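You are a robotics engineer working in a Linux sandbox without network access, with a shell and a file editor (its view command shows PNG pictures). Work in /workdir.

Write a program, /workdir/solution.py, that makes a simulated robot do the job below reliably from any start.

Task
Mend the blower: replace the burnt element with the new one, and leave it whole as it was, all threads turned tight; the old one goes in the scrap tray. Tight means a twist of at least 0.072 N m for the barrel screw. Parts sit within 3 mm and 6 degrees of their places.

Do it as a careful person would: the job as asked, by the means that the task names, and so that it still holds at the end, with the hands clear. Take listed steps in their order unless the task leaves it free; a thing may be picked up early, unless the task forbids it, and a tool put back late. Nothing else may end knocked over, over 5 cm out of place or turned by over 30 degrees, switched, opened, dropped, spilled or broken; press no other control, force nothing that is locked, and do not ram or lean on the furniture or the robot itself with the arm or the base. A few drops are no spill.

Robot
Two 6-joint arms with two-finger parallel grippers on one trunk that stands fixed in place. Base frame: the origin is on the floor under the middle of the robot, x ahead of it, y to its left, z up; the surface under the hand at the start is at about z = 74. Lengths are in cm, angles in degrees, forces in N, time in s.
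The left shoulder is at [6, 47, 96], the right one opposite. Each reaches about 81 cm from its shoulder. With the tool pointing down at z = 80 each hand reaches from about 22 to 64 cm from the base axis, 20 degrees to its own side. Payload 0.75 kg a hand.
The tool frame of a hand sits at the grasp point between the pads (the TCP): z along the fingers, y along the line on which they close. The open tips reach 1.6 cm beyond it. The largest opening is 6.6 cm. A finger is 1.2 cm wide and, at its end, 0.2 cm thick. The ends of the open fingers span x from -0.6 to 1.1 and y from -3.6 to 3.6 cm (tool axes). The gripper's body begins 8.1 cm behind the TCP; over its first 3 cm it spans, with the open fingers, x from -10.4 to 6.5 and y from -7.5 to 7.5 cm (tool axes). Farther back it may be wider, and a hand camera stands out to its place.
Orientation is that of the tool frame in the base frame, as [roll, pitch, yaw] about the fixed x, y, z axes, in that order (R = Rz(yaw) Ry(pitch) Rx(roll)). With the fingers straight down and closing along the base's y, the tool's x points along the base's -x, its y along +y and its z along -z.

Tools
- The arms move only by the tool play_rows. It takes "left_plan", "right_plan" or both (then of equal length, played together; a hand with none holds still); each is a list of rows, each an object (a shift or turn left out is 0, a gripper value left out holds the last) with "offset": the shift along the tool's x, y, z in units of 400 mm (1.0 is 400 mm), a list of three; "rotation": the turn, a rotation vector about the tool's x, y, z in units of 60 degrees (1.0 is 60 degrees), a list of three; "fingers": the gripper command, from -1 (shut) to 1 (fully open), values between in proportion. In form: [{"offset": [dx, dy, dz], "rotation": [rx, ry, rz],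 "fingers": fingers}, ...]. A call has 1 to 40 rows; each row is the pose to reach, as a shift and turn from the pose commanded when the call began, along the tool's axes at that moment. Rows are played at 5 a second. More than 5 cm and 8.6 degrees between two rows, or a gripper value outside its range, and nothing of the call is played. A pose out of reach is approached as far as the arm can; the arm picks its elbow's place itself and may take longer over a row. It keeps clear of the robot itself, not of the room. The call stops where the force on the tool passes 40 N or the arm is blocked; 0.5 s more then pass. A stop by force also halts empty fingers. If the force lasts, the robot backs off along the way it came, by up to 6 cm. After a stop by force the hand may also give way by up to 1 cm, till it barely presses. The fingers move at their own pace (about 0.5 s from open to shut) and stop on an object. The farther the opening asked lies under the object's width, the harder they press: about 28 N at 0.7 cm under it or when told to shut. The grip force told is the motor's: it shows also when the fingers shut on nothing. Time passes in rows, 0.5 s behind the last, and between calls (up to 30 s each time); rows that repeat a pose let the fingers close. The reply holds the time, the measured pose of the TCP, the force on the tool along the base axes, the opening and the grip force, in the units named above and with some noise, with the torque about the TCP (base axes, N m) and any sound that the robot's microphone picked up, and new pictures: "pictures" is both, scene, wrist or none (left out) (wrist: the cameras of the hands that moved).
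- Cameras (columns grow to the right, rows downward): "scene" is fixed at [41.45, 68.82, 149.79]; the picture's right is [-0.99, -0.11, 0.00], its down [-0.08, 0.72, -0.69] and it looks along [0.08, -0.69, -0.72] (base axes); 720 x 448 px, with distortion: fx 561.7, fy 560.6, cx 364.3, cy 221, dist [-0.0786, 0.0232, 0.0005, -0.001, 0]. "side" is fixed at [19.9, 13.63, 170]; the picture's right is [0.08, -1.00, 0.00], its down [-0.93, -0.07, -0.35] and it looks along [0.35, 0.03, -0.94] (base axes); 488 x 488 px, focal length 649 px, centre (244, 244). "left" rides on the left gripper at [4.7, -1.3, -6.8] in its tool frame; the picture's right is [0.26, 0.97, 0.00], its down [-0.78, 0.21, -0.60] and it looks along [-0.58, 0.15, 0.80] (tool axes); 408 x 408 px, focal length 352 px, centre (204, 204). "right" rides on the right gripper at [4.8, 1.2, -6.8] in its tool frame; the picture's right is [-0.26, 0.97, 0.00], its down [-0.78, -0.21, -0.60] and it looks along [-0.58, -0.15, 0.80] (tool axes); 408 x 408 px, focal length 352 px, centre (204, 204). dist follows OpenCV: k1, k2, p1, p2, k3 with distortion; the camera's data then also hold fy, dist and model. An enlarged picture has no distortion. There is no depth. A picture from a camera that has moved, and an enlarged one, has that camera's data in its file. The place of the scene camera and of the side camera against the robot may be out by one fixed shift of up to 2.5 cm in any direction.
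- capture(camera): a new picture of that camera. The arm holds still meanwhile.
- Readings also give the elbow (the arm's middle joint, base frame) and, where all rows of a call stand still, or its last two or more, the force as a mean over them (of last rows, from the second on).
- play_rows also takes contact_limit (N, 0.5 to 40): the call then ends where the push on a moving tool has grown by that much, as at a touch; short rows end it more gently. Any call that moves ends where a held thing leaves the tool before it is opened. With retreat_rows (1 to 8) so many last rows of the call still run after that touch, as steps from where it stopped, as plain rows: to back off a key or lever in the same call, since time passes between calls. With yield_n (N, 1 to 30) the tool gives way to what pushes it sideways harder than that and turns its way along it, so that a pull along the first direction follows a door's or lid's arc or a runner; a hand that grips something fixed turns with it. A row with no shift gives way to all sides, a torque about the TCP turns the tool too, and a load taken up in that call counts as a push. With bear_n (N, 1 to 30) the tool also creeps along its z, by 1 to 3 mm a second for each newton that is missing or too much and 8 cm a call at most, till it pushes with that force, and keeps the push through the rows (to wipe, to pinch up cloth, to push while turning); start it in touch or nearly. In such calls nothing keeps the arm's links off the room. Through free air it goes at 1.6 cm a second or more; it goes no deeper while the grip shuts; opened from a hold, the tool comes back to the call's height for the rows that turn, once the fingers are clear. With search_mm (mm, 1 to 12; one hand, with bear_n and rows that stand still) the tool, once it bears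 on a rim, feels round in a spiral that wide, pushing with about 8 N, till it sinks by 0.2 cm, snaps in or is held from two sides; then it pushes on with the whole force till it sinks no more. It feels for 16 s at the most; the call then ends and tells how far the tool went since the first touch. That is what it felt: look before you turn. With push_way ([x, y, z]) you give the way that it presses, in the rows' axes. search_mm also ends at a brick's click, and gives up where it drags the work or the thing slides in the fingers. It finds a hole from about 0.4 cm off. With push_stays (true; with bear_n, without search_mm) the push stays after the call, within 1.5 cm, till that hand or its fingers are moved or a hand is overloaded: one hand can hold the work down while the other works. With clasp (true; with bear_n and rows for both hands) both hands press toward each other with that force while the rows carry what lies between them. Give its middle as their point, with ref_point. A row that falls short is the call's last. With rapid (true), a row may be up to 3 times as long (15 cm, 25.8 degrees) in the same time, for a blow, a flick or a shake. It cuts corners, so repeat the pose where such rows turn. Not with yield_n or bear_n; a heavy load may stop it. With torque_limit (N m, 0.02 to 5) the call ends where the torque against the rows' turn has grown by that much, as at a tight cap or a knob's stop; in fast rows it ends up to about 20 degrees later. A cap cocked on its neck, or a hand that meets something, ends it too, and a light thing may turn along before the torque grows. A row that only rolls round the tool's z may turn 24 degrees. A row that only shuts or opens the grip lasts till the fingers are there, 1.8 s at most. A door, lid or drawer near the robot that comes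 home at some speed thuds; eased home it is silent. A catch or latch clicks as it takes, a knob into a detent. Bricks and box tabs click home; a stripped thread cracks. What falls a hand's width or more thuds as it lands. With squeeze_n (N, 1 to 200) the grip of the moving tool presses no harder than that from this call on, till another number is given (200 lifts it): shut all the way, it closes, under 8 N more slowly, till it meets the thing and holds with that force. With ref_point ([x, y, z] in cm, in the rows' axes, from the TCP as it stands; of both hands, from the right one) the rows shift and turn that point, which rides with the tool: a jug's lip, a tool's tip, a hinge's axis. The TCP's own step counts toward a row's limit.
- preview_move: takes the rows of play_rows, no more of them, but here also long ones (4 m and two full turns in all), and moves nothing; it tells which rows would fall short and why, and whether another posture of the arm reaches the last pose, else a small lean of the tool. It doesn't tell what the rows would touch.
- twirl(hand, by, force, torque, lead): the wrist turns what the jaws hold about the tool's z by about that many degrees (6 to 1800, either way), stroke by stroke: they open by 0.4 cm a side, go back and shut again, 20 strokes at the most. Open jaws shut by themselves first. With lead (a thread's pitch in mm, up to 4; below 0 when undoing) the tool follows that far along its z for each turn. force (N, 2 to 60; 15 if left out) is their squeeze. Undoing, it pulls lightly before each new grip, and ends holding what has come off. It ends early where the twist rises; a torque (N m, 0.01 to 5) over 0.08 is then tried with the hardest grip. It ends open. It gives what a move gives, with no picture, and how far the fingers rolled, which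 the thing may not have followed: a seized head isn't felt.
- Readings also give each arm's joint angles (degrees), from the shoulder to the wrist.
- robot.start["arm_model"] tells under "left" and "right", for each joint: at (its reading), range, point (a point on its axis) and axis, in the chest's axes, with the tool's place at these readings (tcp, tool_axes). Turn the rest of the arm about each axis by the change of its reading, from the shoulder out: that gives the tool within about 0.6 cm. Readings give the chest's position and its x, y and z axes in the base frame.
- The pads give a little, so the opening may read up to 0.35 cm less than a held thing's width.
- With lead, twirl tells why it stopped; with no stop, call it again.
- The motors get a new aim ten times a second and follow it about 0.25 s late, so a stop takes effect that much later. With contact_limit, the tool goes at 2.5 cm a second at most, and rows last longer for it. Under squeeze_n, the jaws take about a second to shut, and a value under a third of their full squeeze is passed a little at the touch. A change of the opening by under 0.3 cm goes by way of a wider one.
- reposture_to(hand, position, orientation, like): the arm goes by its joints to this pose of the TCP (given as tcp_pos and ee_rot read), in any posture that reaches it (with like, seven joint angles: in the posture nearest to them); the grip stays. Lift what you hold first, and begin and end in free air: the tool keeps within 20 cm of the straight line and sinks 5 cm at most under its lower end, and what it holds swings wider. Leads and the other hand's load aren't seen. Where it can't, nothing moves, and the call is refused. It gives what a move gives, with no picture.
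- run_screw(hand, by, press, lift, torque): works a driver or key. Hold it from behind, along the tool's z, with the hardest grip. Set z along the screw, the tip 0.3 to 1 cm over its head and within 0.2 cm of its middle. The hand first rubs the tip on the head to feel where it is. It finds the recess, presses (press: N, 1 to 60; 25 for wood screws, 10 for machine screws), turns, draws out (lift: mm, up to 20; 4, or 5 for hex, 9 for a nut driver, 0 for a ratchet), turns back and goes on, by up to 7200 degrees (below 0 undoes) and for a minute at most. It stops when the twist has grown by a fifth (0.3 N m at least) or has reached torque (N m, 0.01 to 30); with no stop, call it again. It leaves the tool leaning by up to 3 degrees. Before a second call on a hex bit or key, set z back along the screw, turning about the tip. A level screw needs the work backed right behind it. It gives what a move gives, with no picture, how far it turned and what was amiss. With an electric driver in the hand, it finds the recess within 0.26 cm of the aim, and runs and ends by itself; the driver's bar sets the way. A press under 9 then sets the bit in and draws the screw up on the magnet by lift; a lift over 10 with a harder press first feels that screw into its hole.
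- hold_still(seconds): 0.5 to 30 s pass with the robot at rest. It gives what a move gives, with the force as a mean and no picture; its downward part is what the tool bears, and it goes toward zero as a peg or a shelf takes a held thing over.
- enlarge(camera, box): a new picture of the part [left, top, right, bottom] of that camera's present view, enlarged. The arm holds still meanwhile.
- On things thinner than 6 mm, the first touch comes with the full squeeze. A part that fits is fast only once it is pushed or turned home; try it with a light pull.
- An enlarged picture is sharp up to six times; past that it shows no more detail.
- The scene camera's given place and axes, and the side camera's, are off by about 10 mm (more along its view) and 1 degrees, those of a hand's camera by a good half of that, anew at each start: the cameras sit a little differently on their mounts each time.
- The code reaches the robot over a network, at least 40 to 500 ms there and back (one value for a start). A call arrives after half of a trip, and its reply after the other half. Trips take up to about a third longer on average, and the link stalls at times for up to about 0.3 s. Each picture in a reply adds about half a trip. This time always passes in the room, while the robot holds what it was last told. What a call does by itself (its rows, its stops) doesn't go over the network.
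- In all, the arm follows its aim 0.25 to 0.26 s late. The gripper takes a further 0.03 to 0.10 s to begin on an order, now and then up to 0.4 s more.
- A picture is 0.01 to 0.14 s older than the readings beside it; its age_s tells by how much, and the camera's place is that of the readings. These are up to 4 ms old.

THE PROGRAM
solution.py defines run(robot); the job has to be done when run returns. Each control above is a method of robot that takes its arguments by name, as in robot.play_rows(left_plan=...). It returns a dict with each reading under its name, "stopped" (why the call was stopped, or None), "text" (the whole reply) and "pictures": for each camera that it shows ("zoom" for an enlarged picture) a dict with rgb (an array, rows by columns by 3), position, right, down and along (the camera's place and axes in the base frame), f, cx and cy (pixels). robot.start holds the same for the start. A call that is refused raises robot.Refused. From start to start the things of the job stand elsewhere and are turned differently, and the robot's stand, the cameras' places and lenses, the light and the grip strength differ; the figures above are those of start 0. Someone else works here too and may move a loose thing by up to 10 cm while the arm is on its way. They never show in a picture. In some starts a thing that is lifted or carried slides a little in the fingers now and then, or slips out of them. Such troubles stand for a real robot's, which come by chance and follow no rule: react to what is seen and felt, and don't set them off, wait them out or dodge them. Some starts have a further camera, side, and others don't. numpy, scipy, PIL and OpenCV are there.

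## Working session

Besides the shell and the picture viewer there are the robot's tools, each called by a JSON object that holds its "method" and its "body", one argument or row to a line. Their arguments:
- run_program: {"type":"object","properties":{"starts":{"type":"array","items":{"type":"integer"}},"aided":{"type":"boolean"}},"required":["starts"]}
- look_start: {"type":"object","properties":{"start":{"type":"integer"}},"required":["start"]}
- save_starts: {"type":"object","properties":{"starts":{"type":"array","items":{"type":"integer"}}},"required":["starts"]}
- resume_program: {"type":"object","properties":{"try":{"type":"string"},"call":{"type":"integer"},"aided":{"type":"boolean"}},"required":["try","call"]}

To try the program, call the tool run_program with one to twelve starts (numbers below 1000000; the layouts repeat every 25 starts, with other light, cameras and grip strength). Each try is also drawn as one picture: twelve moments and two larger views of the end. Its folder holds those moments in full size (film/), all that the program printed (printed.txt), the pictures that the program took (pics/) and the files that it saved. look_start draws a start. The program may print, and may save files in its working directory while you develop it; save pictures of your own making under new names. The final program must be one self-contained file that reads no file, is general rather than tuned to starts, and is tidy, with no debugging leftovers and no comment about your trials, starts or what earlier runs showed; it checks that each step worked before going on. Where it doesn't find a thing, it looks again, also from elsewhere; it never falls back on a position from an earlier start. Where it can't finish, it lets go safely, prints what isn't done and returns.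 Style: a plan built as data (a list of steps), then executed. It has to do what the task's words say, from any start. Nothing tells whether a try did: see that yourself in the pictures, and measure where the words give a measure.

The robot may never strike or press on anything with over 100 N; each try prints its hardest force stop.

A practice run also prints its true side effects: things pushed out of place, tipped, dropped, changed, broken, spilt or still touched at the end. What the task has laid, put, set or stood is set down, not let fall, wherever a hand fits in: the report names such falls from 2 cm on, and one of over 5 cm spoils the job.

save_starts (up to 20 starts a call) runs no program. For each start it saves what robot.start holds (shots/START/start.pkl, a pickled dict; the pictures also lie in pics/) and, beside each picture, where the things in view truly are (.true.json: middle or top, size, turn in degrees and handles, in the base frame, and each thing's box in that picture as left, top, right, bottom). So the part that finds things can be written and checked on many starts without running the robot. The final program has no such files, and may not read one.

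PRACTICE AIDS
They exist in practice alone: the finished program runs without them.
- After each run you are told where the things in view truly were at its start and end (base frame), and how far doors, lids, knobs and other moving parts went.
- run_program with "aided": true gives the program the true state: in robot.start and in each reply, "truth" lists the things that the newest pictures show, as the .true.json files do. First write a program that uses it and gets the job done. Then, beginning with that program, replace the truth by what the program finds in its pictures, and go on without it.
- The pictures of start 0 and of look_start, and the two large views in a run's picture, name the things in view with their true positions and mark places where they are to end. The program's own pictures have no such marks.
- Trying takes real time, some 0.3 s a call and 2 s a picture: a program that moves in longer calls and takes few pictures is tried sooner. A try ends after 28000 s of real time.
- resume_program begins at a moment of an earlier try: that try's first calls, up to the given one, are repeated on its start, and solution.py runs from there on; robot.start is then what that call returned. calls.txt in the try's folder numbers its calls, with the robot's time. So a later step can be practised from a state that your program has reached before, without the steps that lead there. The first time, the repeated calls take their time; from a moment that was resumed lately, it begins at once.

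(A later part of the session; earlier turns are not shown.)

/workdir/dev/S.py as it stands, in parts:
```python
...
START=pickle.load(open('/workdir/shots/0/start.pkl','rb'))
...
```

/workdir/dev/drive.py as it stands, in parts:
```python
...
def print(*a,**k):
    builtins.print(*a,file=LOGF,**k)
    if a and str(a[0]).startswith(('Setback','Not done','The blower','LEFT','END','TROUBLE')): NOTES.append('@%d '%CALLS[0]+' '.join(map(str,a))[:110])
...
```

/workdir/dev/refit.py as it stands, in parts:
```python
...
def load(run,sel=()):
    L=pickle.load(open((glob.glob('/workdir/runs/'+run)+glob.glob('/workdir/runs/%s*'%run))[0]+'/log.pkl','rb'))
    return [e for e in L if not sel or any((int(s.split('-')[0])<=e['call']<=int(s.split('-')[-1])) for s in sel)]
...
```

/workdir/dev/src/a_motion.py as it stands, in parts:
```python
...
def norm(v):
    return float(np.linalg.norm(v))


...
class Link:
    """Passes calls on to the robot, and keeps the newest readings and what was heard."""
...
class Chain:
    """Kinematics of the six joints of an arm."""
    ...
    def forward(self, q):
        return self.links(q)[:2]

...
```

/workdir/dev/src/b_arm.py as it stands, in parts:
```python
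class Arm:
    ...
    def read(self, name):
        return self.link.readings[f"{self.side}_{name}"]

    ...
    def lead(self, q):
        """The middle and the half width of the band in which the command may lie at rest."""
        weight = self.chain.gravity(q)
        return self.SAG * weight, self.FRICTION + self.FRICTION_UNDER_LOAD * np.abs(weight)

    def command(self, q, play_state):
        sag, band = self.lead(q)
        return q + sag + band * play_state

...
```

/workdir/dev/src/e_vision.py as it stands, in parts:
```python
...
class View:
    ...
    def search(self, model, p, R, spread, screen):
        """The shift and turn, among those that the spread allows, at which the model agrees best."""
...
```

```bash
cd /workdir && cat > dev/t_strokes.py <<'E'
exec(open('/workdir/dev/S.py').read())
import re
ch=Chain(START,'left'); rows=[]
for run in sys.argv[1:]:
    d='/workdir/runs/'+run; L=pickle.load(open(d+'/log.pkl','rb')); P=[p for p in pickle.load(open(d+'/plays.pkl','rb')) if p[1]=='left']
    lv={}
    for l in open(d+'/log.txt'):
        m=re.search(r'stroke (\d+) n (\d+) (\d) (-?1) (\w+).* pre \[(.*?)\].* at \[(.*?)\]',l)
        if not m: continue
        c,n,s,way=map(int,m.groups()[:4]); at=np.array(m.group(7).split(),float); sat='sat' in l
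        e=[e for e in L if c-n<e['call']<c]
        if not e: continue
        e=e[-1]; pl=[p for p in P if e['call']<p[0]<=c]
        (pb,Rb),(pd,Rd),(g,ph,Rh)=e['all']['blower'],e['all']['driver'],e['hands'][0]
        tip=Rh.T@(pd-ph); p0,R0=ch.forward(pl[0][2]); M=Rb.T@Rh@R0.T
        f=lambda q:Rb.T@(pd-pb)+M@((lambda p,R:p+R@tip)(*ch.forward(q))-p0-R0@tip)-SCREW_HOLES[s]
        a,b,cc=f(pl[-2][2]),f(pl[-2][8]),f(pl[-1][8])
        print(run[-2:],c,s,way,'sat ' if sat else 'MISS','tip',tip[:2],'settled',a,'near',b,'press',cc,'r %.2f'%norm(cc[:2]),'dz %.2f'%(cc[2]-lv.get(s,.56)),'end',at)
        rows.append((sat,norm(cc[:2]),cc[2]-lv.get(s,.56),norm(tip[:2]),way,norm(b[:2])))
        if sat: lv[s]=at[2]
np.save('/tmp/strokes.npy',np.array(rows,float))
E
python3 dev/t_strokes.py 069_start{51,52,54,58,63,67,71} > /tmp/s.txt; grep MISS /tmp/s.txt | cut -c1-190; grep sat /tmp/s.txt | awk 'NR%12==0' | cut -c1-190; python3 - <<'E'
import numpy as np
r=np.load('/tmp/strokes.npy'); print(len(r),r[:,0].mean())
for k,n,b in((1,'lateral',[0,.05,.1,.15,.2,.3,9]),(2,'dz',[-9,-.1,0,.05,.1,.15,.2,.3,9]),(3,'tip',[0,.05,.1,.15,.2,.3,9]),(5,'near',[0,.05,.1,.15,.2,.3,9])):
    print(n,[(a,int(((r[:,k]>=a)&(r[:,k]<c)).sum()),int(((r[:,k]>=a)&(r[:,k]<c)&(r[:,0]==0)).sum())) for a,c in zip(b,b[1:])])
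E
```

```text
51 240 0 -1 MISS tip [0.07 0.08] settled [-0.14 -0.01  1.31] near [ 0.23 -0.16  1.12] press [ 0.23 -0.14  0.99] r 0.27 dz 0.25 end [-0.08 -0.04  1.11]
51 1052 0 1 MISS tip [-0.04 -0.07] settled [-0.07 -0.01  1.12] near [-0.1   0.03  1.03] press [ 0.19 -0.2   0.67] r 0.28 dz 0.04 end [0.29 0.28 0.56]
51 1078 0 1 MISS tip [-0.44  0.09] settled [0.06 0.04 1.19] near [-0.01  0.12  0.97] press [ 0.24 -0.32  0.93] r 0.40 dz 0.30 end [ 0.11 -0.75  0.35]
51 1179 0 1 MISS tip [-0.07 -0.07] settled [ 0.   -0.02  1.51] near [-0.25  0.14  0.84] press [-0.14  0.03  0.85] r 0.14 dz 0.01 end [-0.14 -0.02  0.59]
51 1290 1 1 MISS tip [-0.01 -0.08] settled [ 0.01 -0.05  1.56] near [ 0.21 -0.06  1.19] press [ 0.19 -0.07  1.1 ] r 0.20 dz 0.26 end [0.05 0.2  1.04]
52 167 0 -1 MISS tip [-0.22  0.1 ] settled [0.01 0.21 1.19] near [0.05 0.21 0.8 ] press [0.15 0.12 0.79] r 0.19 dz 0.23 end [-0.14 -0.22  0.79]
54 200 0 -1 MISS tip [-0.21  0.04] settled [-0.04  0.01  1.11] near [0.22 0.05 0.87] press [0.28 0.05 0.74] r 0.29 dz 0.22 end [0.42 0.54 0.37]
54 296 0 -1 MISS tip [-0.2   0.08] settled [-0.06  0.09  1.44] near [-0.12  0.06  1.12] press [-0.04 -0.01  1.01] r 0.04 dz 0.25 end [-0.08 -0.03  1.11]
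54 342 0 -1 MISS tip [-0.17 -0.23] settled [-0.07  0.13  1.48] near [-0.    0.21  1.16] press [0.03 0.21 1.15] r 0.21 dz 0.25 end [ 0.37 -0.02  1.19]
54 430 1 -1 MISS tip [ 0. -0.] settled [-0.03  0.09  1.  ] near [0.03 0.03 1.  ] press [ 0.17 -0.06  0.97] r 0.18 dz 0.41 end [ 0.01 -0.13  1.01]
54 554 1 -1 MISS tip [-0.09  0.03] settled [-0.05  0.13  1.54] near [ 0.1  -0.09  1.18] press [ 0.14 -0.11  1.07] r 0.18 dz 0.31 end [0.12 0.17 1.03]
54 582 1 -1 MISS tip [0.27 0.1 ] settled [-0.11  0.16  1.42] near [0.02 0.02 0.98] press [-0.05 -0.06  0.85] r 0.07 dz 0.09 end [-0.13 -0.39  0.85]
54 656 1 -1 MISS tip [-0.01  0.04] settled [-0.06  0.16  1.58] near [ 0.23 -0.35  1.45] press [ 0.21 -0.31  1.26] r 0.37 dz 0.30 end [-0.23 -0.02  1.23]
54 683 1 -1 MISS tip [0.32 0.09] settled [-0.15  0.1   1.56] near [-0.15 -0.08  1.05] press [-0.1  -0.09  1.02] r 0.14 dz 0.06 end [-0.12 -0.35  0.99]
54 734 1 -1 MISS tip [0.07 0.04] settled [-0.06  0.01  1.75] near [0.02 0.16 1.34] press [0.02 0.16 1.33] r 0.16 dz 0.30 end [ 0.09 -0.18  1.29]
58 199 0 -1 MISS tip [0.14 0.09] settled [-0.08  0.03  1.12] near [-0.05 -0.08  0.81] press [-0.08 -0.09  0.66] r 0.12 dz 0.10 end [-0.17 -0.38  0.95]
58 244 0 -1 MISS tip [0.14 0.01] settled [-0.04  0.06  1.48] near [-0.05  0.01  0.88] press [-0.02 -0.01  0.59] r 0.02 dz -0.10 end [0.03 0.   0.53]
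58 273 0 -1 MISS tip [0.19 0.02] settled [0.02 0.01 1.35] near [-0.04 -0.03  1.19] press [-0.01 -0.02  0.47] r 0.02 dz -0.22 end [-0.34 -0.53  0.65]
58 335 0 -1 MISS tip [0.04 0.04] settled [0.05 0.17 1.37] near [ 0.1  -0.05  1.11] press [-0.02 -0.03  0.69] r 0.04 dz -0.11 end [0.   0.08 0.64]
58 426 0 -1 MISS tip [-0.08 -0.02] settled [ 0.03 -0.03  1.23] near [ 0.03 -0.09  0.83] press [ 0.01 -0.05  0.76] r 0.05 dz -0.00 end [-0.02 -0.1   1.11]
58 468 0 -1 MISS tip [-0.1  -0.01] settled [-0.09  0.08  1.57] near [-0.15 -0.06  1.22] press [-0.03 -0.03  0.9 ] r 0.05 dz 0.01 end [ 0.03 -0.02  0.76]
58 507 0 -1 MISS tip [-0.05 -0.02] settled [-0.04 -0.07  1.53] near [0.04 0.07 1.16] press [-0.04 -0.09  0.88] r 0.10 dz -0.01 end [-0.11 -0.43  1.2 ]
58 553 0 -1 MISS tip [0.04 0.03] settled [-0.08  0.05  1.58] near [-0.07 -0.13  1.01] press [ 0.1  -0.07  0.64] r 0.13 dz -0.39 end [ 0.   -0.14  0.82]
58 739 1 -1 MISS tip [-0.05  0.03] settled [ 0.05 -0.07  1.72] near [ 0.1  -0.21  1.62] press [ 0.14 -0.05  0.73] r 0.15 dz -0.02 end [-0.16 -0.16  0.27]
58 1442 0 1 MISS tip [-0.01 -0.05] settled [-0.13  0.11  1.19] near [ 0.03 -0.06  1.06] press [ 0.04 -0.06  1.07] r 0.07 dz 0.31 end [0.2  0.06 1.01]
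58 1548 1 1 MISS tip [ 0.03 -0.03] settled [0.04 0.04 1.68] near [-0.04 -0.06  1.42] press [-0.04 -0.07  1.29] r 0.08 dz 0.29 end [ 0.44 -0.05  1.08]
58 1628 1 1 MISS tip [-0.23 -0.04] settled [-0.08  0.02  1.34] near [ 0.15 -0.22  1.32] press [ 0.2  -0.2   1.15] r 0.29 dz 0.27 end [-0.51 -0.82  0.34]
63 1192 1 1 MISS tip [-0.26  0.02] settled [-0.04 -0.12  1.49] near [ 0.08 -0.28  1.48] press [ 0.25 -0.19  1.2 ] r 0.32 dz 0.26 end [-0.48 -0.66  0.41]
63 1234 1 1 MISS tip [-0.26  0.01] settled [ 0.03 -0.03  1.58] near [ 0.04 -0.28  1.25] press [ 0.05 -0.28  1.26] r 0.29 dz 0.32 end [-0.34 -0.67  0.37]
63 1271 1 1 MISS tip [-0.42  0.01] settled [-0.02  0.03  1.52] near [ 0.05 -0.14  1.18] press [ 0.1  -0.14  1.16] r 0.18 dz 0.22 end [-0.37 -0.06  0.98]
63 1327 1 1 MISS tip [-0.04  0.03] settled [-0.28  0.14  1.33] near [-0.08  0.01  1.39] press [ 0.41 -0.39  1.25] r 0.56 dz 0.36 end [ 0.   -0.78  0.61]
67 217 0 -1 MISS tip [-0.19  0.17] settled [ 0.14 -0.08  1.14] near [ 0.07 -0.08  0.8 ] press [ 0.08 -0.08  0.79] r 0.11 dz 0.19 end [-0.16 -0.02  0.86]
67 253 0 -1 MISS tip [-0.23  0.05] settled [ 0.03 -0.05  1.15] near [ 0.11 -0.13  1.03] press [ 0.15 -0.14  0.96] r 0.20 dz 0.36 end [0.51 0.44 0.41]
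71 196 0 -1 MISS tip [-0.22  0.05] settled [-0.01 -0.01  1.21] near [0.18 0.01 1.01] press [ 0.36 -0.07  1.01] r 0.37 dz 0.45 end [ 0.53 -0.57  0.65]
71 270 0 -1 MISS tip [-0.15  0.01] settled [ 0.01 -0.1   1.1 ] near [ 0.02 -0.12  1.08] press [ 0.13 -0.12  1.04] r 0.18 dz 0.48 end [0.01 0.27 0.81]
71 293 0 -1 MISS tip [-0.41  0.01] settled [0.02 0.06 1.13] near [-0.05  0.05  0.79] press [-0.04 -0.06  0.6 ] r 0.07 dz 0.04 end [0.05 0.5  0.65]
71 319 0 -1 MISS tip [0.05 0.03] settled [ 0.08 -0.03  1.14] near [ 0.07 -0.05  0.95] press [ 0.11 -0.05  0.93] r 0.12 dz 0.37 end [ 0.25 -0.5   0.97]
71 451 1 -1 MISS tip [-0.   -0.03] settled [0.1  0.04 1.06] near [ 0.16 -0.14  1.02] press [ 0.12 -0.08  0.77] r 0.14 dz 0.21 end [0.04 0.17 0.74]
71 494 1 -1 MISS tip [0.21 0.02] settled [ 0.08 -0.03  1.13] near [ 0.2  -0.02  0.96] press [ 0.21 -0.03  0.96] r 0.22 dz 0.39 end [ 0.13 -0.21  1.03]
71 576 1 -1 MISS tip [-0.07 -0.02] settled [ 0.09 -0.02  1.15] near [ 0.07 -0.04  0.76] press [ 0.17 -0.09  0.68] r 0.19 dz 0.11 end [ 0.91 -0.52  0.3 ]
71 615 1 -1 MISS tip [-0.07 -0.13] settled [0.03 0.07 1.39] near [ 0.06 -0.13  1.15] press [ 0.08 -0.13  1.  ] r 0.15 dz 0.29 end [0.2  0.36 0.77]
71 642 1 -1 MISS tip [0.28 0.02] settled [ 0.07 -0.06  1.32] near [ 0.15 -0.1   1.19] press [ 0.2  -0.13  1.18] r 0.24 dz 0.47 end [ 0.05 -0.17  1.24]
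71 670 1 -1 MISS tip [-0.3  -0.04] settled [-0.01 -0.03  1.35] near [ 0.2  -0.06  1.19] press [ 0.23 -0.08  1.18] r 0.24 dz 0.47 end [0.63 0.42 0.41]
71 701 1 -1 MISS tip [-0.19 -0.1 ] settled [ 0.13 -0.03  1.27] near [ 0.18 -0.06  1.19] press [ 0.24 -0.09  1.17] r 0.26 dz 0.46 end [0.79 0.48 0.43]
71 747 1 -1 MISS tip [0.07 0.01] settled [-0.02  0.03  1.5 ] near [ 0.09 -0.23  1.18] press [-0.12 -0.09  0.52] r 0.15 dz -0.47 end [-0.74 -0.77  0.49]
71 826 1 -1 MISS tip [-0.15  0.06] settled [0.01 0.   1.53] near [ 0.26 -0.21  1.3 ] press [ 0.26 -0.22  1.29] r 0.34 dz 0.30 end [0.32 0.63 0.55]
71 1424 1 1 MISS tip [ 0.16 -0.01] settled [-0.05  0.01  1.65] near [ 0.28 -0.22  1.25] press [ 0.28 -0.21  1.15] r 0.35 dz 0.27 end [0.01 0.01 1.13]
51 390 1 -1 sat  tip [-0.01 -0.01] settled [-0.01  0.04  1.24] near [0.03 0.08 0.91] press [ 0.04 -0.05  0.64] r 0.06 dz 0.01 end [0.08 0.02 0.68]
51 1021 0 1 sat  tip [-0.04 -0.04] settled [-0.1   0.01  1.39] near [-0.07  0.    1.35] press [ 0.2  -0.29  0.82] r 0.35 dz 0.02 end [ 0.02 -0.14  0.69]
51 1379 1 1 sat  tip [ 0.04 -0.13] settled [-0.05 -0.1   1.11] near [0.18 0.08 0.87] press [ 0.24 -0.    0.79] r 0.24 dz 0.30 end [-0.    0.03  0.55]
52 374 1 -1 sat  tip [-0.21 -0.03] settled [-0.09  0.19  0.98] near [-0.06  0.33  0.86] press [0.01 0.3  0.85] r 0.30 dz 0.28 end [-0.04 -0.01  0.62]
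54 261 0 -1 sat  tip [-0.22  0.04] settled [-0.06  0.05  1.35] near [-0.05  0.03  0.76] press [-0.08  0.01  0.62] r 0.08 dz -0.02 end [-0.02  0.01  0.71]
54 640 1 -1 sat  tip [-0.02  0.04] settled [-0.13  0.09  1.55] near [ 0.05 -0.14  1.43] press [-0.12 -0.01  0.96] r 0.12 dz 0.04 end [-0.01  0.    0.96]
58 624 0 -1 sat  tip [-0.06  0.01] settled [-0.02 -0.02  1.41] near [-0.09 -0.19  1.22] press [0.11 0.03 1.1 ] r 0.11 dz 0.18 end [ 0.01 -0.01  0.99]
58 1363 0 1 sat  tip [ 0.04 -0.02] settled [0.02 0.02 1.64] near [ 0.05 -0.01  1.14] press [0.01 0.03 1.1 ] r 0.03 dz 0.09 end [0.   0.02 0.98]
58 1671 1 1 sat  tip [-0.14 -0.06] settled [0.03 0.01 1.37] near [ 0.07 -0.1   1.21] press [ 0.06 -0.03  0.97] r 0.07 dz 0.09 end [0.02 0.02 0.73]
63 261 0 -1 sat  tip [-0.1   0.01] settled [ 0.04 -0.01  1.36] near [-0.18  0.06  1.06] press [-0.01  0.01  0.81] r 0.01 dz -0.05 end [0.05 0.   0.9 ]
63 450 1 -1 sat  tip [0.01 0.05] settled [ 0.1  -0.07  1.73] near [-0.01 -0.12  1.29] press [ 0.18 -0.11  1.15] r 0.21 dz 0.21 end [ 0.   -0.    1.01]
63 1308 1 1 sat  tip [-0.07  0.03] settled [-0.01 -0.1   1.36] near [ 0.03 -0.03  0.97] press [ 0.05 -0.06  0.99] r 0.08 dz 0.05 end [-0.01  0.    0.89]
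67 329 0 -1 sat  tip [-0.06  0.01] settled [0.05 0.   1.42] near [-0.06  0.01  0.97] press [0.06 0.06 0.8 ] r 0.08 dz -0.07 end [-0.02  0.    0.94]
67 551 1 -1 sat  tip [-0.14  0.  ] settled [0.23 0.1  1.6 ] near [ 0.07 -0.02  1.02] press [ 0.06 -0.    1.01] r 0.06 dz 0.02 end [ 0.01 -0.    1.04]
67 1223 1 1 sat  tip [0.04 0.01] settled [-0.02  0.09  1.24] near [ 0.06 -0.27  1.23] press [ 0.01 -0.03  0.82] r 0.03 dz -0.12 end [0.   0.01 0.89]
71 391 0 -1 sat  tip [ 0.02 -0.01] settled [0.08 0.02 1.39] near [ 0.16 -0.21  1.26] press [0.09 0.   0.86] r 0.09 dz -0.02 end [ 0.03 -0.    0.96]
71 1341 0 1 sat  tip [0.07 0.  ] settled [ 0.04 -0.1   1.53] near [ 0.1  -0.02  1.11] press [ 0.05 -0.07  0.89] r 0.09 dz 0.04 end [0.01 0.01 0.8 ]
71 1534 1 1 sat  tip [ 0.   -0.01] settled [-0.02 -0.08  0.97] near [-0.02 -0.05  0.63] press [ 0.07 -0.11  0.46] r 0.13 dz -0.05 end [-0.02 -0.03  0.49]
263 0.8212927756653993
lateral [(0, 45, 5), (0.05, 87, 5), (0.1, 65, 10), (0.15, 27, 8), (0.2, 26, 12), (0.3, 13, 7)]
dz [(-9, 18, 5), (-0.1, 82, 3), (0, 54, 4), (0.05, 31, 2), (0.1, 15, 2), (0.15, 8, 1), (0.2, 36, 16), (0.3, 19, 14)]
tip [(0, 46, 6), (0.05, 73, 13), (0.1, 54, 3), (0.15, 38, 6), (0.2, 39, 14), (0.3, 13, 5)]
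near [(0, 37, 4), (0.05, 76, 9), (0.1, 53, 9), (0.15, 33, 8), (0.2, 53, 14), (0.3, 11, 3)]
```

```bash
cd /workdir && cat > dev/t_plays.py <<'E'
exec(open('/workdir/dev/S.py').read())
class RB: start=START
A=Arm(Link(RB),'left'); D=[]
for run in sys.argv[1:]:
    P=[p for p in pickle.load(open('/workdir/runs/'+run+'/plays.pkl','rb')) if p[1]=='left']
    for k,(c,side,q0,s0,goal,n,free,boost,q1,s1) in enumerate(P):
        if n==1 and free and boost<1:
            band=A.lead(q0)[1]; st=np.clip(s0,-1.3,1.3); d=goal-q0; way=np.sign(d); mv=np.abs(d)>.03
            st=np.where(mv&(st*way<1),st+boost*(way-st),st)
            D.append((int(run[-2:]),c,d,q1-q0,s0,st,band,mv,A.chain.forward(q0)[0]))
d,a,s0,st,band,mv=[np.array([x[k] for x in D]) for k in range(2,8)]; run=np.array([x[0] for x in D])
print(len(d),'band',band.mean(0))
for j in range(6):
    print('joint',j)
    w=np.sign(d[:,j])
    for name,m in (('idle',~mv[:,j]),('on  ',mv[:,j]&(s0[:,j]*w>.4)),('mid ',mv[:,j]&(abs(s0[:,j])<=.4)),('back',mv[:,j]&(s0[:,j]*w<-.4))):
        out=[]
        for lo,hi in ((0,.03),(.03,.1),(.1,.2),(.2,.4),(.4,.8),(.8,9)):
            k=m&(abs(d[:,j])>=lo)&(abs(d[:,j])<hi)
            if k.sum()>4:
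                e=(a[k,j]-d[k,j])*np.where(w[k]==0,1,w[k]); out.append('%.2f: n%d %+.2f±%.2f stuck%.0f%%'%(lo,k.sum(),np.median(e),1.48*np.median(abs(e-np.median(e))),100*(abs(a[k,j])<.02).mean()))
        print('  ',name,' | '.join(out))
E
python3 dev/t_plays.py 069_start{51,52,54,58,63,67,71}
```

```text
4033 band [0.15 0.84 0.45 0.18 0.25 0.18]
joint 0
   idle 0.00: n2007 +0.00±0.03 stuck51%
   on   0.03: n454 -0.01±0.08 stuck27% | 0.10: n431 -0.02±0.09 stuck13% | 0.20: n79 -0.04±0.13 stuck4% | 0.40: n20 -0.03±0.11 stuck0% | 0.80: n14 +0.03±0.12 stuck0%
   mid  0.03: n94 -0.06±0.04 stuck45% | 0.10: n68 -0.11±0.05 stuck35% | 0.20: n40 -0.08±0.19 stuck5% | 0.40: n17 -0.02±0.15 stuck0%
   back 0.03: n370 -0.05±0.05 stuck43% | 0.10: n311 -0.07±0.09 stuck22% | 0.20: n99 -0.05±0.14 stuck6% | 0.40: n20 +0.03±0.12 stuck0% | 0.80: n8 +0.09±0.16 stuck0%
joint 1
   idle 0.00: n1150 +0.00±0.11 stuck19%
   on   0.03: n42 +0.01±0.16 stuck14% | 0.10: n454 -0.02±0.18 stuck10% | 0.20: n563 -0.03±0.23 stuck5% | 0.40: n236 +0.00±0.26 stuck3% | 0.80: n125 -0.05±0.31 stuck0%
   mid  0.40: n5 -0.36±0.21 stuck0%
   back 0.03: n42 -0.15±0.09 stuck14% | 0.10: n438 -0.16±0.08 stuck29% | 0.20: n465 -0.26±0.15 stuck18% | 0.40: n415 -0.37±0.22 stuck8% | 0.80: n95 -0.21±0.43 stuck1%
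joint 2
   idle 0.00: n1087 +0.01±0.21 stuck14%
   on   0.03: n79 +0.03±0.16 stuck5% | 0.10: n350 +0.09±0.32 stuck9% | 0.20: n458 +0.11±0.35 stuck3% | 0.40: n220 +0.10±0.38 stuck2% | 0.80: n211 -0.01±0.41 stuck0%
   mid  0.03: n11 +0.13±0.40 stuck9% | 0.10: n63 +0.19±0.43 stuck3% | 0.20: n117 +0.35±0.60 stuck3% | 0.40: n83 +0.08±0.67 stuck6% | 0.80: n16 -0.10±0.78 stuck0%
   back 0.03: n86 +0.02±0.21 stuck17% | 0.10: n394 +0.10±0.38 stuck6% | 0.20: n492 +0.10±0.43 stuck4% | 0.40: n332 +0.15±0.45 stuck1% | 0.80: n34 +0.25±0.63 stuck0%
joint 3
   idle 0.00: n2282 +0.00±0.07 stuck32%
   on   0.03: n59 +0.04±0.16 stuck19% | 0.10: n248 +0.06±0.16 stuck9% | 0.20: n84 +0.04±0.21 stuck10% | 0.40: n7 -0.00±0.04 stuck0%
   mid  0.03: n21 +0.00±0.10 stuck10% | 0.10: n137 +0.04±0.16 stuck12% | 0.20: n106 +0.04±0.16 stuck4% | 0.40: n13 +0.03±0.18 stuck0%
   back 0.03: n109 +0.01±0.14 stuck20% | 0.10: n564 +0.04±0.15 stuck12% | 0.20: n387 +0.06±0.15 stuck3% | 0.40: n13 -0.04±0.18 stuck0%
joint 4
   idle 0.00: n1150 -0.01±0.25 stuck12%
   on   0.03: n50 +0.18±0.30 stuck8% | 0.10: n297 +0.12±0.34 stuck7% | 0.20: n348 +0.17±0.36 stuck3% | 0.40: n238 +0.08±0.35 stuck0% | 0.80: n106 +0.01±0.33 stuck0%
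   mid  0.03: n18 -0.01±0.35 stuck11% | 0.10: n113 +0.18±0.40 stuck4% | 0.20: n243 +0.13±0.38 stuck3% | 0.40: n116 +0.15±0.36 stuck3% | 0.80: n30 +0.13±0.55 stuck0%
   back 0.03: n56 -0.00±0.29 stuck5% | 0.10: n425 +0.07±0.27 stuck7% | 0.20: n471 +0.07±0.35 stuck4% | 0.40: n207 +0.05±0.38 stuck0% | 0.80: n165 +0.07±0.45 stuck0%
joint 5
   idle 0.00: n3319 +0.00±0.10 stuck29%
   on   0.20: n263 -0.06±0.22 stuck12% | 0.40: n62 -0.08±0.33 stuck5% | 0.80: n14 +0.07±0.37 stuck0%
   mid  0.20: n155 -0.01±0.21 stuck6% | 0.40: n42 -0.02±0.25 stuck0%
   back 0.20: n148 +0.04±0.23 stuck5% | 0.40: n23 +0.06±0.18 stuck0%
```

```bash
cd /workdir && cat > dev/t_plays2.py <<'E'
exec(open('/workdir/dev/S.py').read())
class RB: start=START
A=Arm(Link(RB),'left')
run,lo,hi=sys.argv[1],int(sys.argv[2]),int(sys.argv[3])
P=[p for p in pickle.load(open('/workdir/runs/'+run+'/plays.pkl','rb')) if p[1]=='left' and lo<=p[0]<=hi]
cmd=None; last=None
for c,side,q0,s0,goal,n,free,boost,q1,s1 in P:
    if n>1: cmd=None; continue
    st=np.clip(s0,-1.3,1.3) if free else s0; d=goal-q0; way=np.sign(d); mv=np.abs(d)>.03
    st=np.where(mv&(st*way<1),st+boost*(way-st),st)
    dc=A.command(goal,st)-A.command(q0,s0)
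    if cmd is None: cmd=A.command(q0,s0); last=q0
    cmd=cmd+dc; J=[0,1,2,3,4]
    print(c,'F' if free else 'c',' | '.join('%5.2f %5.2f %5.2f L%5.2f'%(d[j],dc[j],(q1-q0)[j],(cmd-q1-A.lead(q1)[0])[j]) for j in (0,1,2,4)),'drift',(q0-last)[[1,2,4]]); last=q1
E
python3 dev/t_plays2.py 069_start52 765 872
```

```text
765 F  0.05  0.05  0.06 L 0.19 | -0.13 -0.30 -0.07 L-0.93 |  0.28  0.28  0.15 L 0.62 | -0.19 -0.25 -0.01 L-0.43 drift [0. 0. 0.]
768 F  0.00  0.00  0.01 L 0.18 |  0.29  1.73 -0.08 L 0.87 |  0.27  0.24  0.28 L 0.58 | -0.53 -0.48 -0.64 L-0.26 drift [0. 0. 0.]
769 c  0.00  0.00  0.04 L 0.14 |  0.60  0.59  0.19 L 1.27 |  0.55  0.55  0.38 L 0.75 | -0.69 -0.70 -0.38 L-0.59 drift [0. 0. 0.]
772 F  0.00  0.00  0.01 L 0.13 | -0.25 -1.99  0.03 L-0.74 | -0.18 -1.09 -0.30 L-0.04 |  0.39  1.07  0.75 L-0.26 drift [0. 0. 0.]
773 F  0.00  0.00 -0.00 L 0.13 |  0.00 -0.00 -0.02 L-0.72 | -0.29 -0.37 -0.18 L-0.23 |  0.00 -0.00  0.03 L-0.30 drift [0. 0. 0.]
776 F  0.00  0.00  0.01 L 0.12 | -0.11 -0.22 -0.06 L-0.89 |  0.00 -0.00 -0.07 L-0.16 |  0.00 -0.00 -0.08 L-0.22 drift [0. 0. 0.]
777 F -0.07 -0.28 -0.03 L-0.13 |  0.00  0.00 -0.05 L-0.84 |  0.00  0.00 -0.01 L-0.15 |  0.00  0.00 -0.10 L-0.12 drift [0. 0. 0.]
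778 F  0.00  0.00 -0.10 L-0.03 |  0.00  0.00 -0.01 L-0.82 |  0.17  0.85  0.25 L 0.46 |  0.00  0.00  0.05 L-0.17 drift [0. 0. 0.]
779 F  0.08  0.22  0.00 L 0.19 |  0.00 -0.00 -0.04 L-0.78 | -0.10 -0.77 -0.48 L 0.16 |  0.00 -0.00  0.31 L-0.47 drift [0. 0. 0.]
780 F  0.00  0.00  0.13 L 0.06 |  0.13  1.44  0.02 L 0.65 |  0.21  0.81  0.35 L 0.63 | -0.13 -0.43 -0.58 L-0.33 drift [0. 0. 0.]
781 F  0.00  0.00  0.05 L 0.01 |  0.00  0.00  0.02 L 0.63 |  0.00  0.00  0.24 L 0.39 |  0.31  0.57  0.40 L-0.17 drift [0. 0. 0.]
782 F -0.10 -0.24 -0.07 L-0.16 |  0.00 -0.00  0.16 L 0.48 | -0.20 -0.84 -0.37 L-0.09 | -0.15 -0.50 -0.19 L-0.47 drift [0. 0. 0.]
783 F -0.10 -0.10 -0.21 L-0.04 | -0.18 -1.47 -0.02 L-0.98 |  0.22  0.87  0.03 L 0.75 |  0.00  0.00 -0.11 L-0.36 drift [0. 0. 0.]
784 F  0.13  0.34  0.12 L 0.17 |  0.00  0.00 -0.00 L-0.97 |  0.46  0.46  0.06 L 1.15 | -0.31 -0.43 -0.02 L-0.76 drift [0. 0. 0.]
785 c  0.05  0.09  0.02 L 0.24 |  0.43  1.68 -0.04 L 0.75 |  0.63  0.63  0.49 L 1.29 | -0.74 -0.74 -0.57 L-0.94 drift [0. 0. 0.]
788 F  0.00  0.00 -0.03 L 0.28 | -0.27 -1.78 -0.31 L-0.72 |  0.00 -0.23  0.51 L 0.55 |  0.00  0.22 -0.47 L-0.25 drift [0. 0. 0.]
789 F  0.00 -0.01  0.23 L 0.04 | -0.11 -0.20 -0.00 L-0.92 | -0.29 -0.93 -0.07 L-0.31 |  0.29  0.58  0.29 L 0.05 drift [0. 0. 0.]
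790 F -0.25 -0.45 -0.21 L-0.20 |  0.00 -0.00 -0.05 L-0.87 | -0.41 -0.41 -0.19 L-0.52 |  0.20  0.21  0.21 L 0.05 drift [0. 0. 0.]
791 F  0.00  0.00 -0.02 L-0.18 |  0.00 -0.00 -0.03 L-0.85 | -0.19 -0.19 -0.81 L 0.10 |  0.00 -0.00  0.41 L-0.36 drift [0. 0. 0.]
792 F  0.00  0.00 -0.01 L-0.17 |  0.19  1.57 -0.01 L 0.73 |  0.39  0.99  0.21 L 0.88 | -0.21 -0.50 -0.32 L-0.54 drift [0. 0. 0.]
793 F  0.00  0.00 -0.01 L-0.17 |  0.14  0.26  0.29 L 0.70 |  0.29  0.29  0.54 L 0.63 |  0.00  0.00 -0.28 L-0.27 drift [0. 0. 0.]
794 F  0.00  0.00 -0.08 L-0.09 | -0.22 -1.55 -0.04 L-0.82 | -0.13 -0.80 -0.05 L-0.13 |  0.15  0.46  0.36 L-0.17 drift [0. 0. 0.]
795 F  0.08  0.23  0.01 L 0.14 | -0.15 -0.27 -0.08 L-1.01 | -0.16 -0.23 -0.11 L-0.25 | -0.14 -0.45 -0.15 L-0.47 drift [0. 0. 0.]
798 F  0.08  0.08  0.13 L 0.09 | -0.10 -0.09 -0.26 L-0.85 |  0.00 -0.00 -0.34 L 0.09 |  0.00 -0.00 -0.15 L-0.32 drift [0. 0. 0.]
799 F -0.07 -0.31 -0.14 L-0.07 |  0.13  1.48 -0.06 L 0.69 |  0.38  1.03  0.46 L 0.67 |  0.13  0.45  0.44 L-0.31 drift [0. 0. 0.]
800 F  0.00  0.00 -0.05 L-0.02 |  0.21  0.32  0.31 L 0.71 | -0.11 -0.78 -0.02 L-0.09 | -0.29 -0.58 -0.45 L-0.44 drift [0. 0. 0.]
801 F  0.13  0.23  0.05 L 0.16 | -0.14 -1.48  0.09 L-0.87 |  0.00 -0.00 -0.24 L 0.15 |  0.00 -0.00 -0.13 L-0.30 drift [0. 0. 0.]
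802 F  0.11  0.10  0.09 L 0.17 | -0.21 -0.30 -0.10 L-1.07 |  0.19  0.84  0.15 L 0.83 |  0.25  0.47  0.32 L-0.15 drift [0. 0. 0.]
803 F  0.00 -0.03  0.00 L 0.14 | -0.11 -0.10 -0.03 L-1.14 |  0.00 -0.00  0.15 L 0.68 |  0.00 -0.00 -0.01 L-0.14 drift [0. 0. 0.]
804 F  0.00  0.00  0.01 L 0.13 | -0.15 -0.15 -0.22 L-1.07 |  0.00 -0.00  0.13 L 0.55 | -0.17 -0.54 -0.07 L-0.61 drift [0. 0. 0.]
805 F -0.11 -0.37 -0.11 L-0.13 |  0.00 -0.00 -0.17 L-0.91 |  0.00 -0.00  0.12 L 0.44 | -0.23 -0.23 -0.68 L-0.15 drift [0. 0. 0.]
806 F  0.06  0.25  0.01 L 0.11 |  0.32  1.66 -0.04 L 0.80 |  0.19  0.53  0.53 L 0.44 |  0.00  0.00 -0.07 L-0.08 drift [0. 0. 0.]
807 c  0.06  0.06  0.01 L 0.16 |  0.71  0.71  0.15 L 1.36 |  0.00  0.00 -0.02 L 0.46 | -0.52 -0.68 -0.04 L-0.72 drift [0. 0. 0.]
810 F  0.00 -0.01  0.17 L-0.02 | -0.16 -2.07  0.03 L-0.74 | -0.26 -0.90 -0.43 L-0.01 |  0.38  1.19  0.78 L-0.31 drift [0. 0. 0.]
811 F -0.15 -0.36 -0.24 L-0.15 |  0.00 -0.00 -0.04 L-0.70 | -0.19 -0.27 -0.24 L-0.03 |  0.00 -0.00 -0.32 L 0.01 drift [0. 0. 0.]
812 F  0.00  0.00 -0.01 L-0.13 |  0.00  0.00 -0.02 L-0.68 |  0.17  0.88  0.24 L 0.61 |  0.19  0.14  0.43 L-0.28 drift [0. 0. 0.]
813 F  0.00  0.00 -0.01 L-0.12 |  0.00 -0.00 -0.05 L-0.63 |  0.00 -0.00  0.12 L 0.49 | -0.32 -0.67 -0.39 L-0.55 drift [0. 0. 0.]
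816 F  0.12  0.31  0.04 L 0.15 |  0.00 -0.00 -0.04 L-0.59 | -0.08 -0.66 -0.02 L-0.15 |  0.00 -0.00 -0.19 L-0.36 drift [0. 0. 0.]
817 F  0.10  0.10  0.15 L 0.10 |  0.00  0.00 -0.01 L-0.59 |  0.00  0.00 -0.07 L-0.07 |  0.14  0.47  0.23 L-0.12 drift [0. 0. 0.]
818 F  0.00  0.00 -0.04 L 0.14 |  0.00  0.00  0.01 L-0.60 |  0.00  0.00 -0.13 L 0.06 |  0.00  0.00  0.16 L-0.28 drift [0. 0. 0.]
819 F  0.00  0.00  0.01 L 0.12 |  0.10  1.20 -0.08 L 0.68 |  0.00  0.00  0.06 L 0.00 |  0.00  0.00 -0.15 L-0.13 drift [0. 0. 0.]
820 F  0.00  0.00 -0.00 L 0.13 |  0.18  0.24  0.05 L 0.88 |  0.00  0.00 -0.06 L 0.06 |  0.00 -0.01  0.04 L-0.18 drift [0. 0. 0.]
821 F  0.00  0.00  0.01 L 0.11 |  0.17  0.17  0.05 L 0.99 |  0.00  0.00  0.03 L 0.03 |  0.00  0.00 -0.06 L-0.13 drift [0. 0. 0.]
822 F  0.00  0.00  0.01 L 0.10 |  0.00  0.00  0.12 L 0.88 |  0.11  0.63  0.20 L 0.47 |  0.00 -0.01 -0.11 L-0.03 drift [0. 0. 0.]
823 F  0.00  0.00  0.00 L 0.10 |  0.11  0.11  0.15 L 0.84 |  0.13  0.18 -0.02 L 0.67 | -0.27 -0.76  0.09 L-0.89 drift [0. 0. 0.]
824 c  0.00  0.00  0.07 L 0.03 |  0.38  0.38  0.04 L 1.19 |  0.37  0.37  0.02 L 1.02 | -0.83 -0.83 -0.41 L-1.30 drift [0. 0. 0.]
827 F  0.13  0.19  0.08 L 0.14 | -0.76 -2.50 -0.40 L-0.92 |  0.84  0.49  0.72 L 0.80 | -0.52 -0.05 -0.77 L-0.59 drift [0. 0. 0.]
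828 F  0.00  0.00  0.03 L 0.11 | -0.49 -0.49 -0.05 L-1.36 |  0.37  0.37 -0.00 L 1.17 |  0.00 -0.00 -0.01 L-0.58 drift [0. 0. 0.]
829 F  0.00  0.00 -0.01 L 0.12 | -0.44 -0.26 -0.40 L-1.22 |  0.39  0.29  0.37 L 1.10 |  0.00 -0.00  0.06 L-0.64 drift [0. 0. 0.]
832 F  0.00  0.00  0.11 L 0.01 | -0.12 -0.11 -0.24 L-1.10 |  0.71  0.71  0.87 L 0.94 | -0.92 -0.93 -0.79 L-0.77 drift [0. 0. 0.]
833 c  0.00  0.00 -0.01 L 0.02 |  0.30  1.66 -0.40 L 0.95 |  0.51  0.53  0.77 L 0.70 | -1.06 -1.06 -1.16 L-0.67 drift [0. 0. 0.]
836 F  0.10  0.17  0.25 L-0.06 | -0.19 -1.87 -0.12 L-0.80 | -0.20 -0.71  0.07 L-0.07 |  0.29  0.63  0.37 L-0.42 drift [0. 0. 0.]
837 F -0.15 -0.35 -0.26 L-0.15 |  0.00 -0.00 -0.02 L-0.78 | -0.37 -0.36 -0.08 L-0.36 |  0.00 -0.00 -0.18 L-0.24 drift [0. 0. 0.]
838 F  0.15  0.35  0.11 L 0.09 |  0.00 -0.00 -0.05 L-0.73 | -0.29 -0.20 -0.04 L-0.52 |  0.21  0.21 -0.03 L 0.00 drift [0. 0. 0.]
841 F  0.08  0.09  0.10 L 0.07 |  0.00 -0.00 -0.09 L-0.64 | -0.16 -0.07 -0.07 L-0.53 |  0.24  0.19  0.02 L 0.16 drift [0. 0. 0.]
842 F  0.00  0.00  0.04 L 0.03 |  0.00  0.00 -0.05 L-0.59 |  0.00  0.09  0.01 L-0.45 |  0.13  0.08 -0.03 L 0.28 drift [0. 0. 0.]
843 F  0.00  0.00 -0.03 L 0.06 |  0.00  0.00  0.00 L-0.59 |  0.00  0.01 -0.24 L-0.20 |  0.17  0.12  0.63 L-0.24 drift [0. 0. 0.]
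844 F  0.00  0.00  0.04 L 0.02 |  0.21  1.15  0.01 L 0.55 |  0.00  0.00 -0.06 L-0.14 | -0.25 -0.54 -0.47 L-0.31 drift [0. 0. 0.]
845 F  0.00  0.00  0.01 L 0.01 |  0.00  0.00  0.00 L 0.55 |  0.32  0.98  0.02 L 0.83 |  0.00  0.00 -0.00 L-0.30 drift [0. 0. 0.]
846 F -0.13 -0.29 -0.12 L-0.17 |  0.00  0.00 -0.02 L 0.57 |  0.31  0.31  0.44 L 0.70 |  0.00  0.00  0.06 L-0.37 drift [0. 0. 0.]
847 F  0.00  0.00 -0.07 L-0.09 |  0.13  0.15  0.20 L 0.51 | -0.24 -0.97 -0.47 L 0.19 |  0.00 -0.00  0.01 L-0.38 drift [0. 0. 0.]
848 F  0.00  0.00  0.04 L-0.14 |  0.00  0.00  0.08 L 0.43 |  0.19  0.82  0.16 L 0.85 |  0.00  0.00 -0.12 L-0.26 drift [0. 0. 0.]
849 F  0.00  0.00 -0.02 L-0.11 |  0.10  0.18  0.01 L 0.60 |  0.22  0.25  0.33 L 0.77 | -0.19 -0.29 -0.22 L-0.33 drift [0. 0. 0.]
850 c  0.00  0.00 -0.02 L-0.09 |  0.35  0.35 -0.12 L 1.06 |  0.39  0.42  0.32 L 0.87 | -0.73 -0.75 -0.45 L-0.63 drift [0. 0. 0.]
853 F  0.12  0.27  0.01 L 0.17 |  0.00 -0.27  0.25 L 0.55 | -0.63 -1.42 -0.59 L 0.04 |  0.60  1.25  0.87 L-0.25 drift [0. 0. 0.]
854 F  0.12  0.09  0.14 L 0.12 |  0.00 -0.00  0.03 L 0.51 | -0.49 -0.53 -0.36 L-0.12 |  0.19  0.28  0.20 L-0.17 drift [0. 0. 0.]
855 F  0.00  0.00  0.09 L 0.04 |  0.00 -0.00  0.03 L 0.49 | -0.15 -0.15 -0.16 L-0.10 |  0.00 -0.00  0.03 L-0.19 drift [0. 0. 0.]
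858 F -0.08 -0.27  0.03 L-0.27 |  0.19  0.23  0.03 L 0.69 |  0.15  0.88  0.25 L 0.53 | -0.27 -0.62 -0.65 L-0.16 drift [0. 0. 0.]
859 c -0.13 -0.13 -0.06 L-0.34 |  0.45  0.45 -0.04 L 1.18 |  0.36  0.43  0.25 L 0.70 | -0.34 -0.45 -0.28 L-0.33 drift [0. 0. 0.]
862 F -0.07  0.03 -0.06 L-0.25 | -0.10 -2.05  0.01 L-0.88 | -0.37 -1.17 -0.32 L-0.14 |  0.66  1.06  0.93 L-0.19 drift [0. 0. 0.]
863 F  0.00  0.00 -0.01 L-0.23 |  0.00 -0.00 -0.04 L-0.84 | -0.28 -0.32 -0.35 L-0.11 |  0.00 -0.00  0.11 L-0.30 drift [0. 0. 0.]
866 F  0.00  0.00 -0.11 L-0.13 |  0.15  1.26 -0.03 L 0.45 | -0.09 -0.11 -0.10 L-0.12 |  0.00  0.00 -0.12 L-0.18 drift [0. 0. 0.]
867 F  0.14  0.32  0.08 L 0.11 |  0.19  0.26 -0.01 L 0.71 |  0.00  0.00 -0.01 L-0.10 |  0.13  0.20  0.22 L-0.20 drift [0. 0. 0.]
868 F  0.00  0.00  0.02 L 0.09 |  0.18  0.18  0.10 L 0.79 |  0.00  0.00 -0.01 L-0.09 |  0.00  0.00 -0.00 L-0.20 drift [0. 0. 0.]
869 F  0.00  0.00  0.00 L 0.09 |  0.37  0.36  0.31 L 0.84 |  0.11  0.81  0.16 L 0.56 | -0.32 -0.68 -0.56 L-0.31 drift [0. 0. 0.]
870 c  0.09  0.10  0.00 L 0.18 |  0.35  0.35 -0.01 L 1.20 |  0.41  0.46  0.06 L 0.96 | -0.48 -0.56 -0.15 L-0.72 drift [0. 0. 0.]
```

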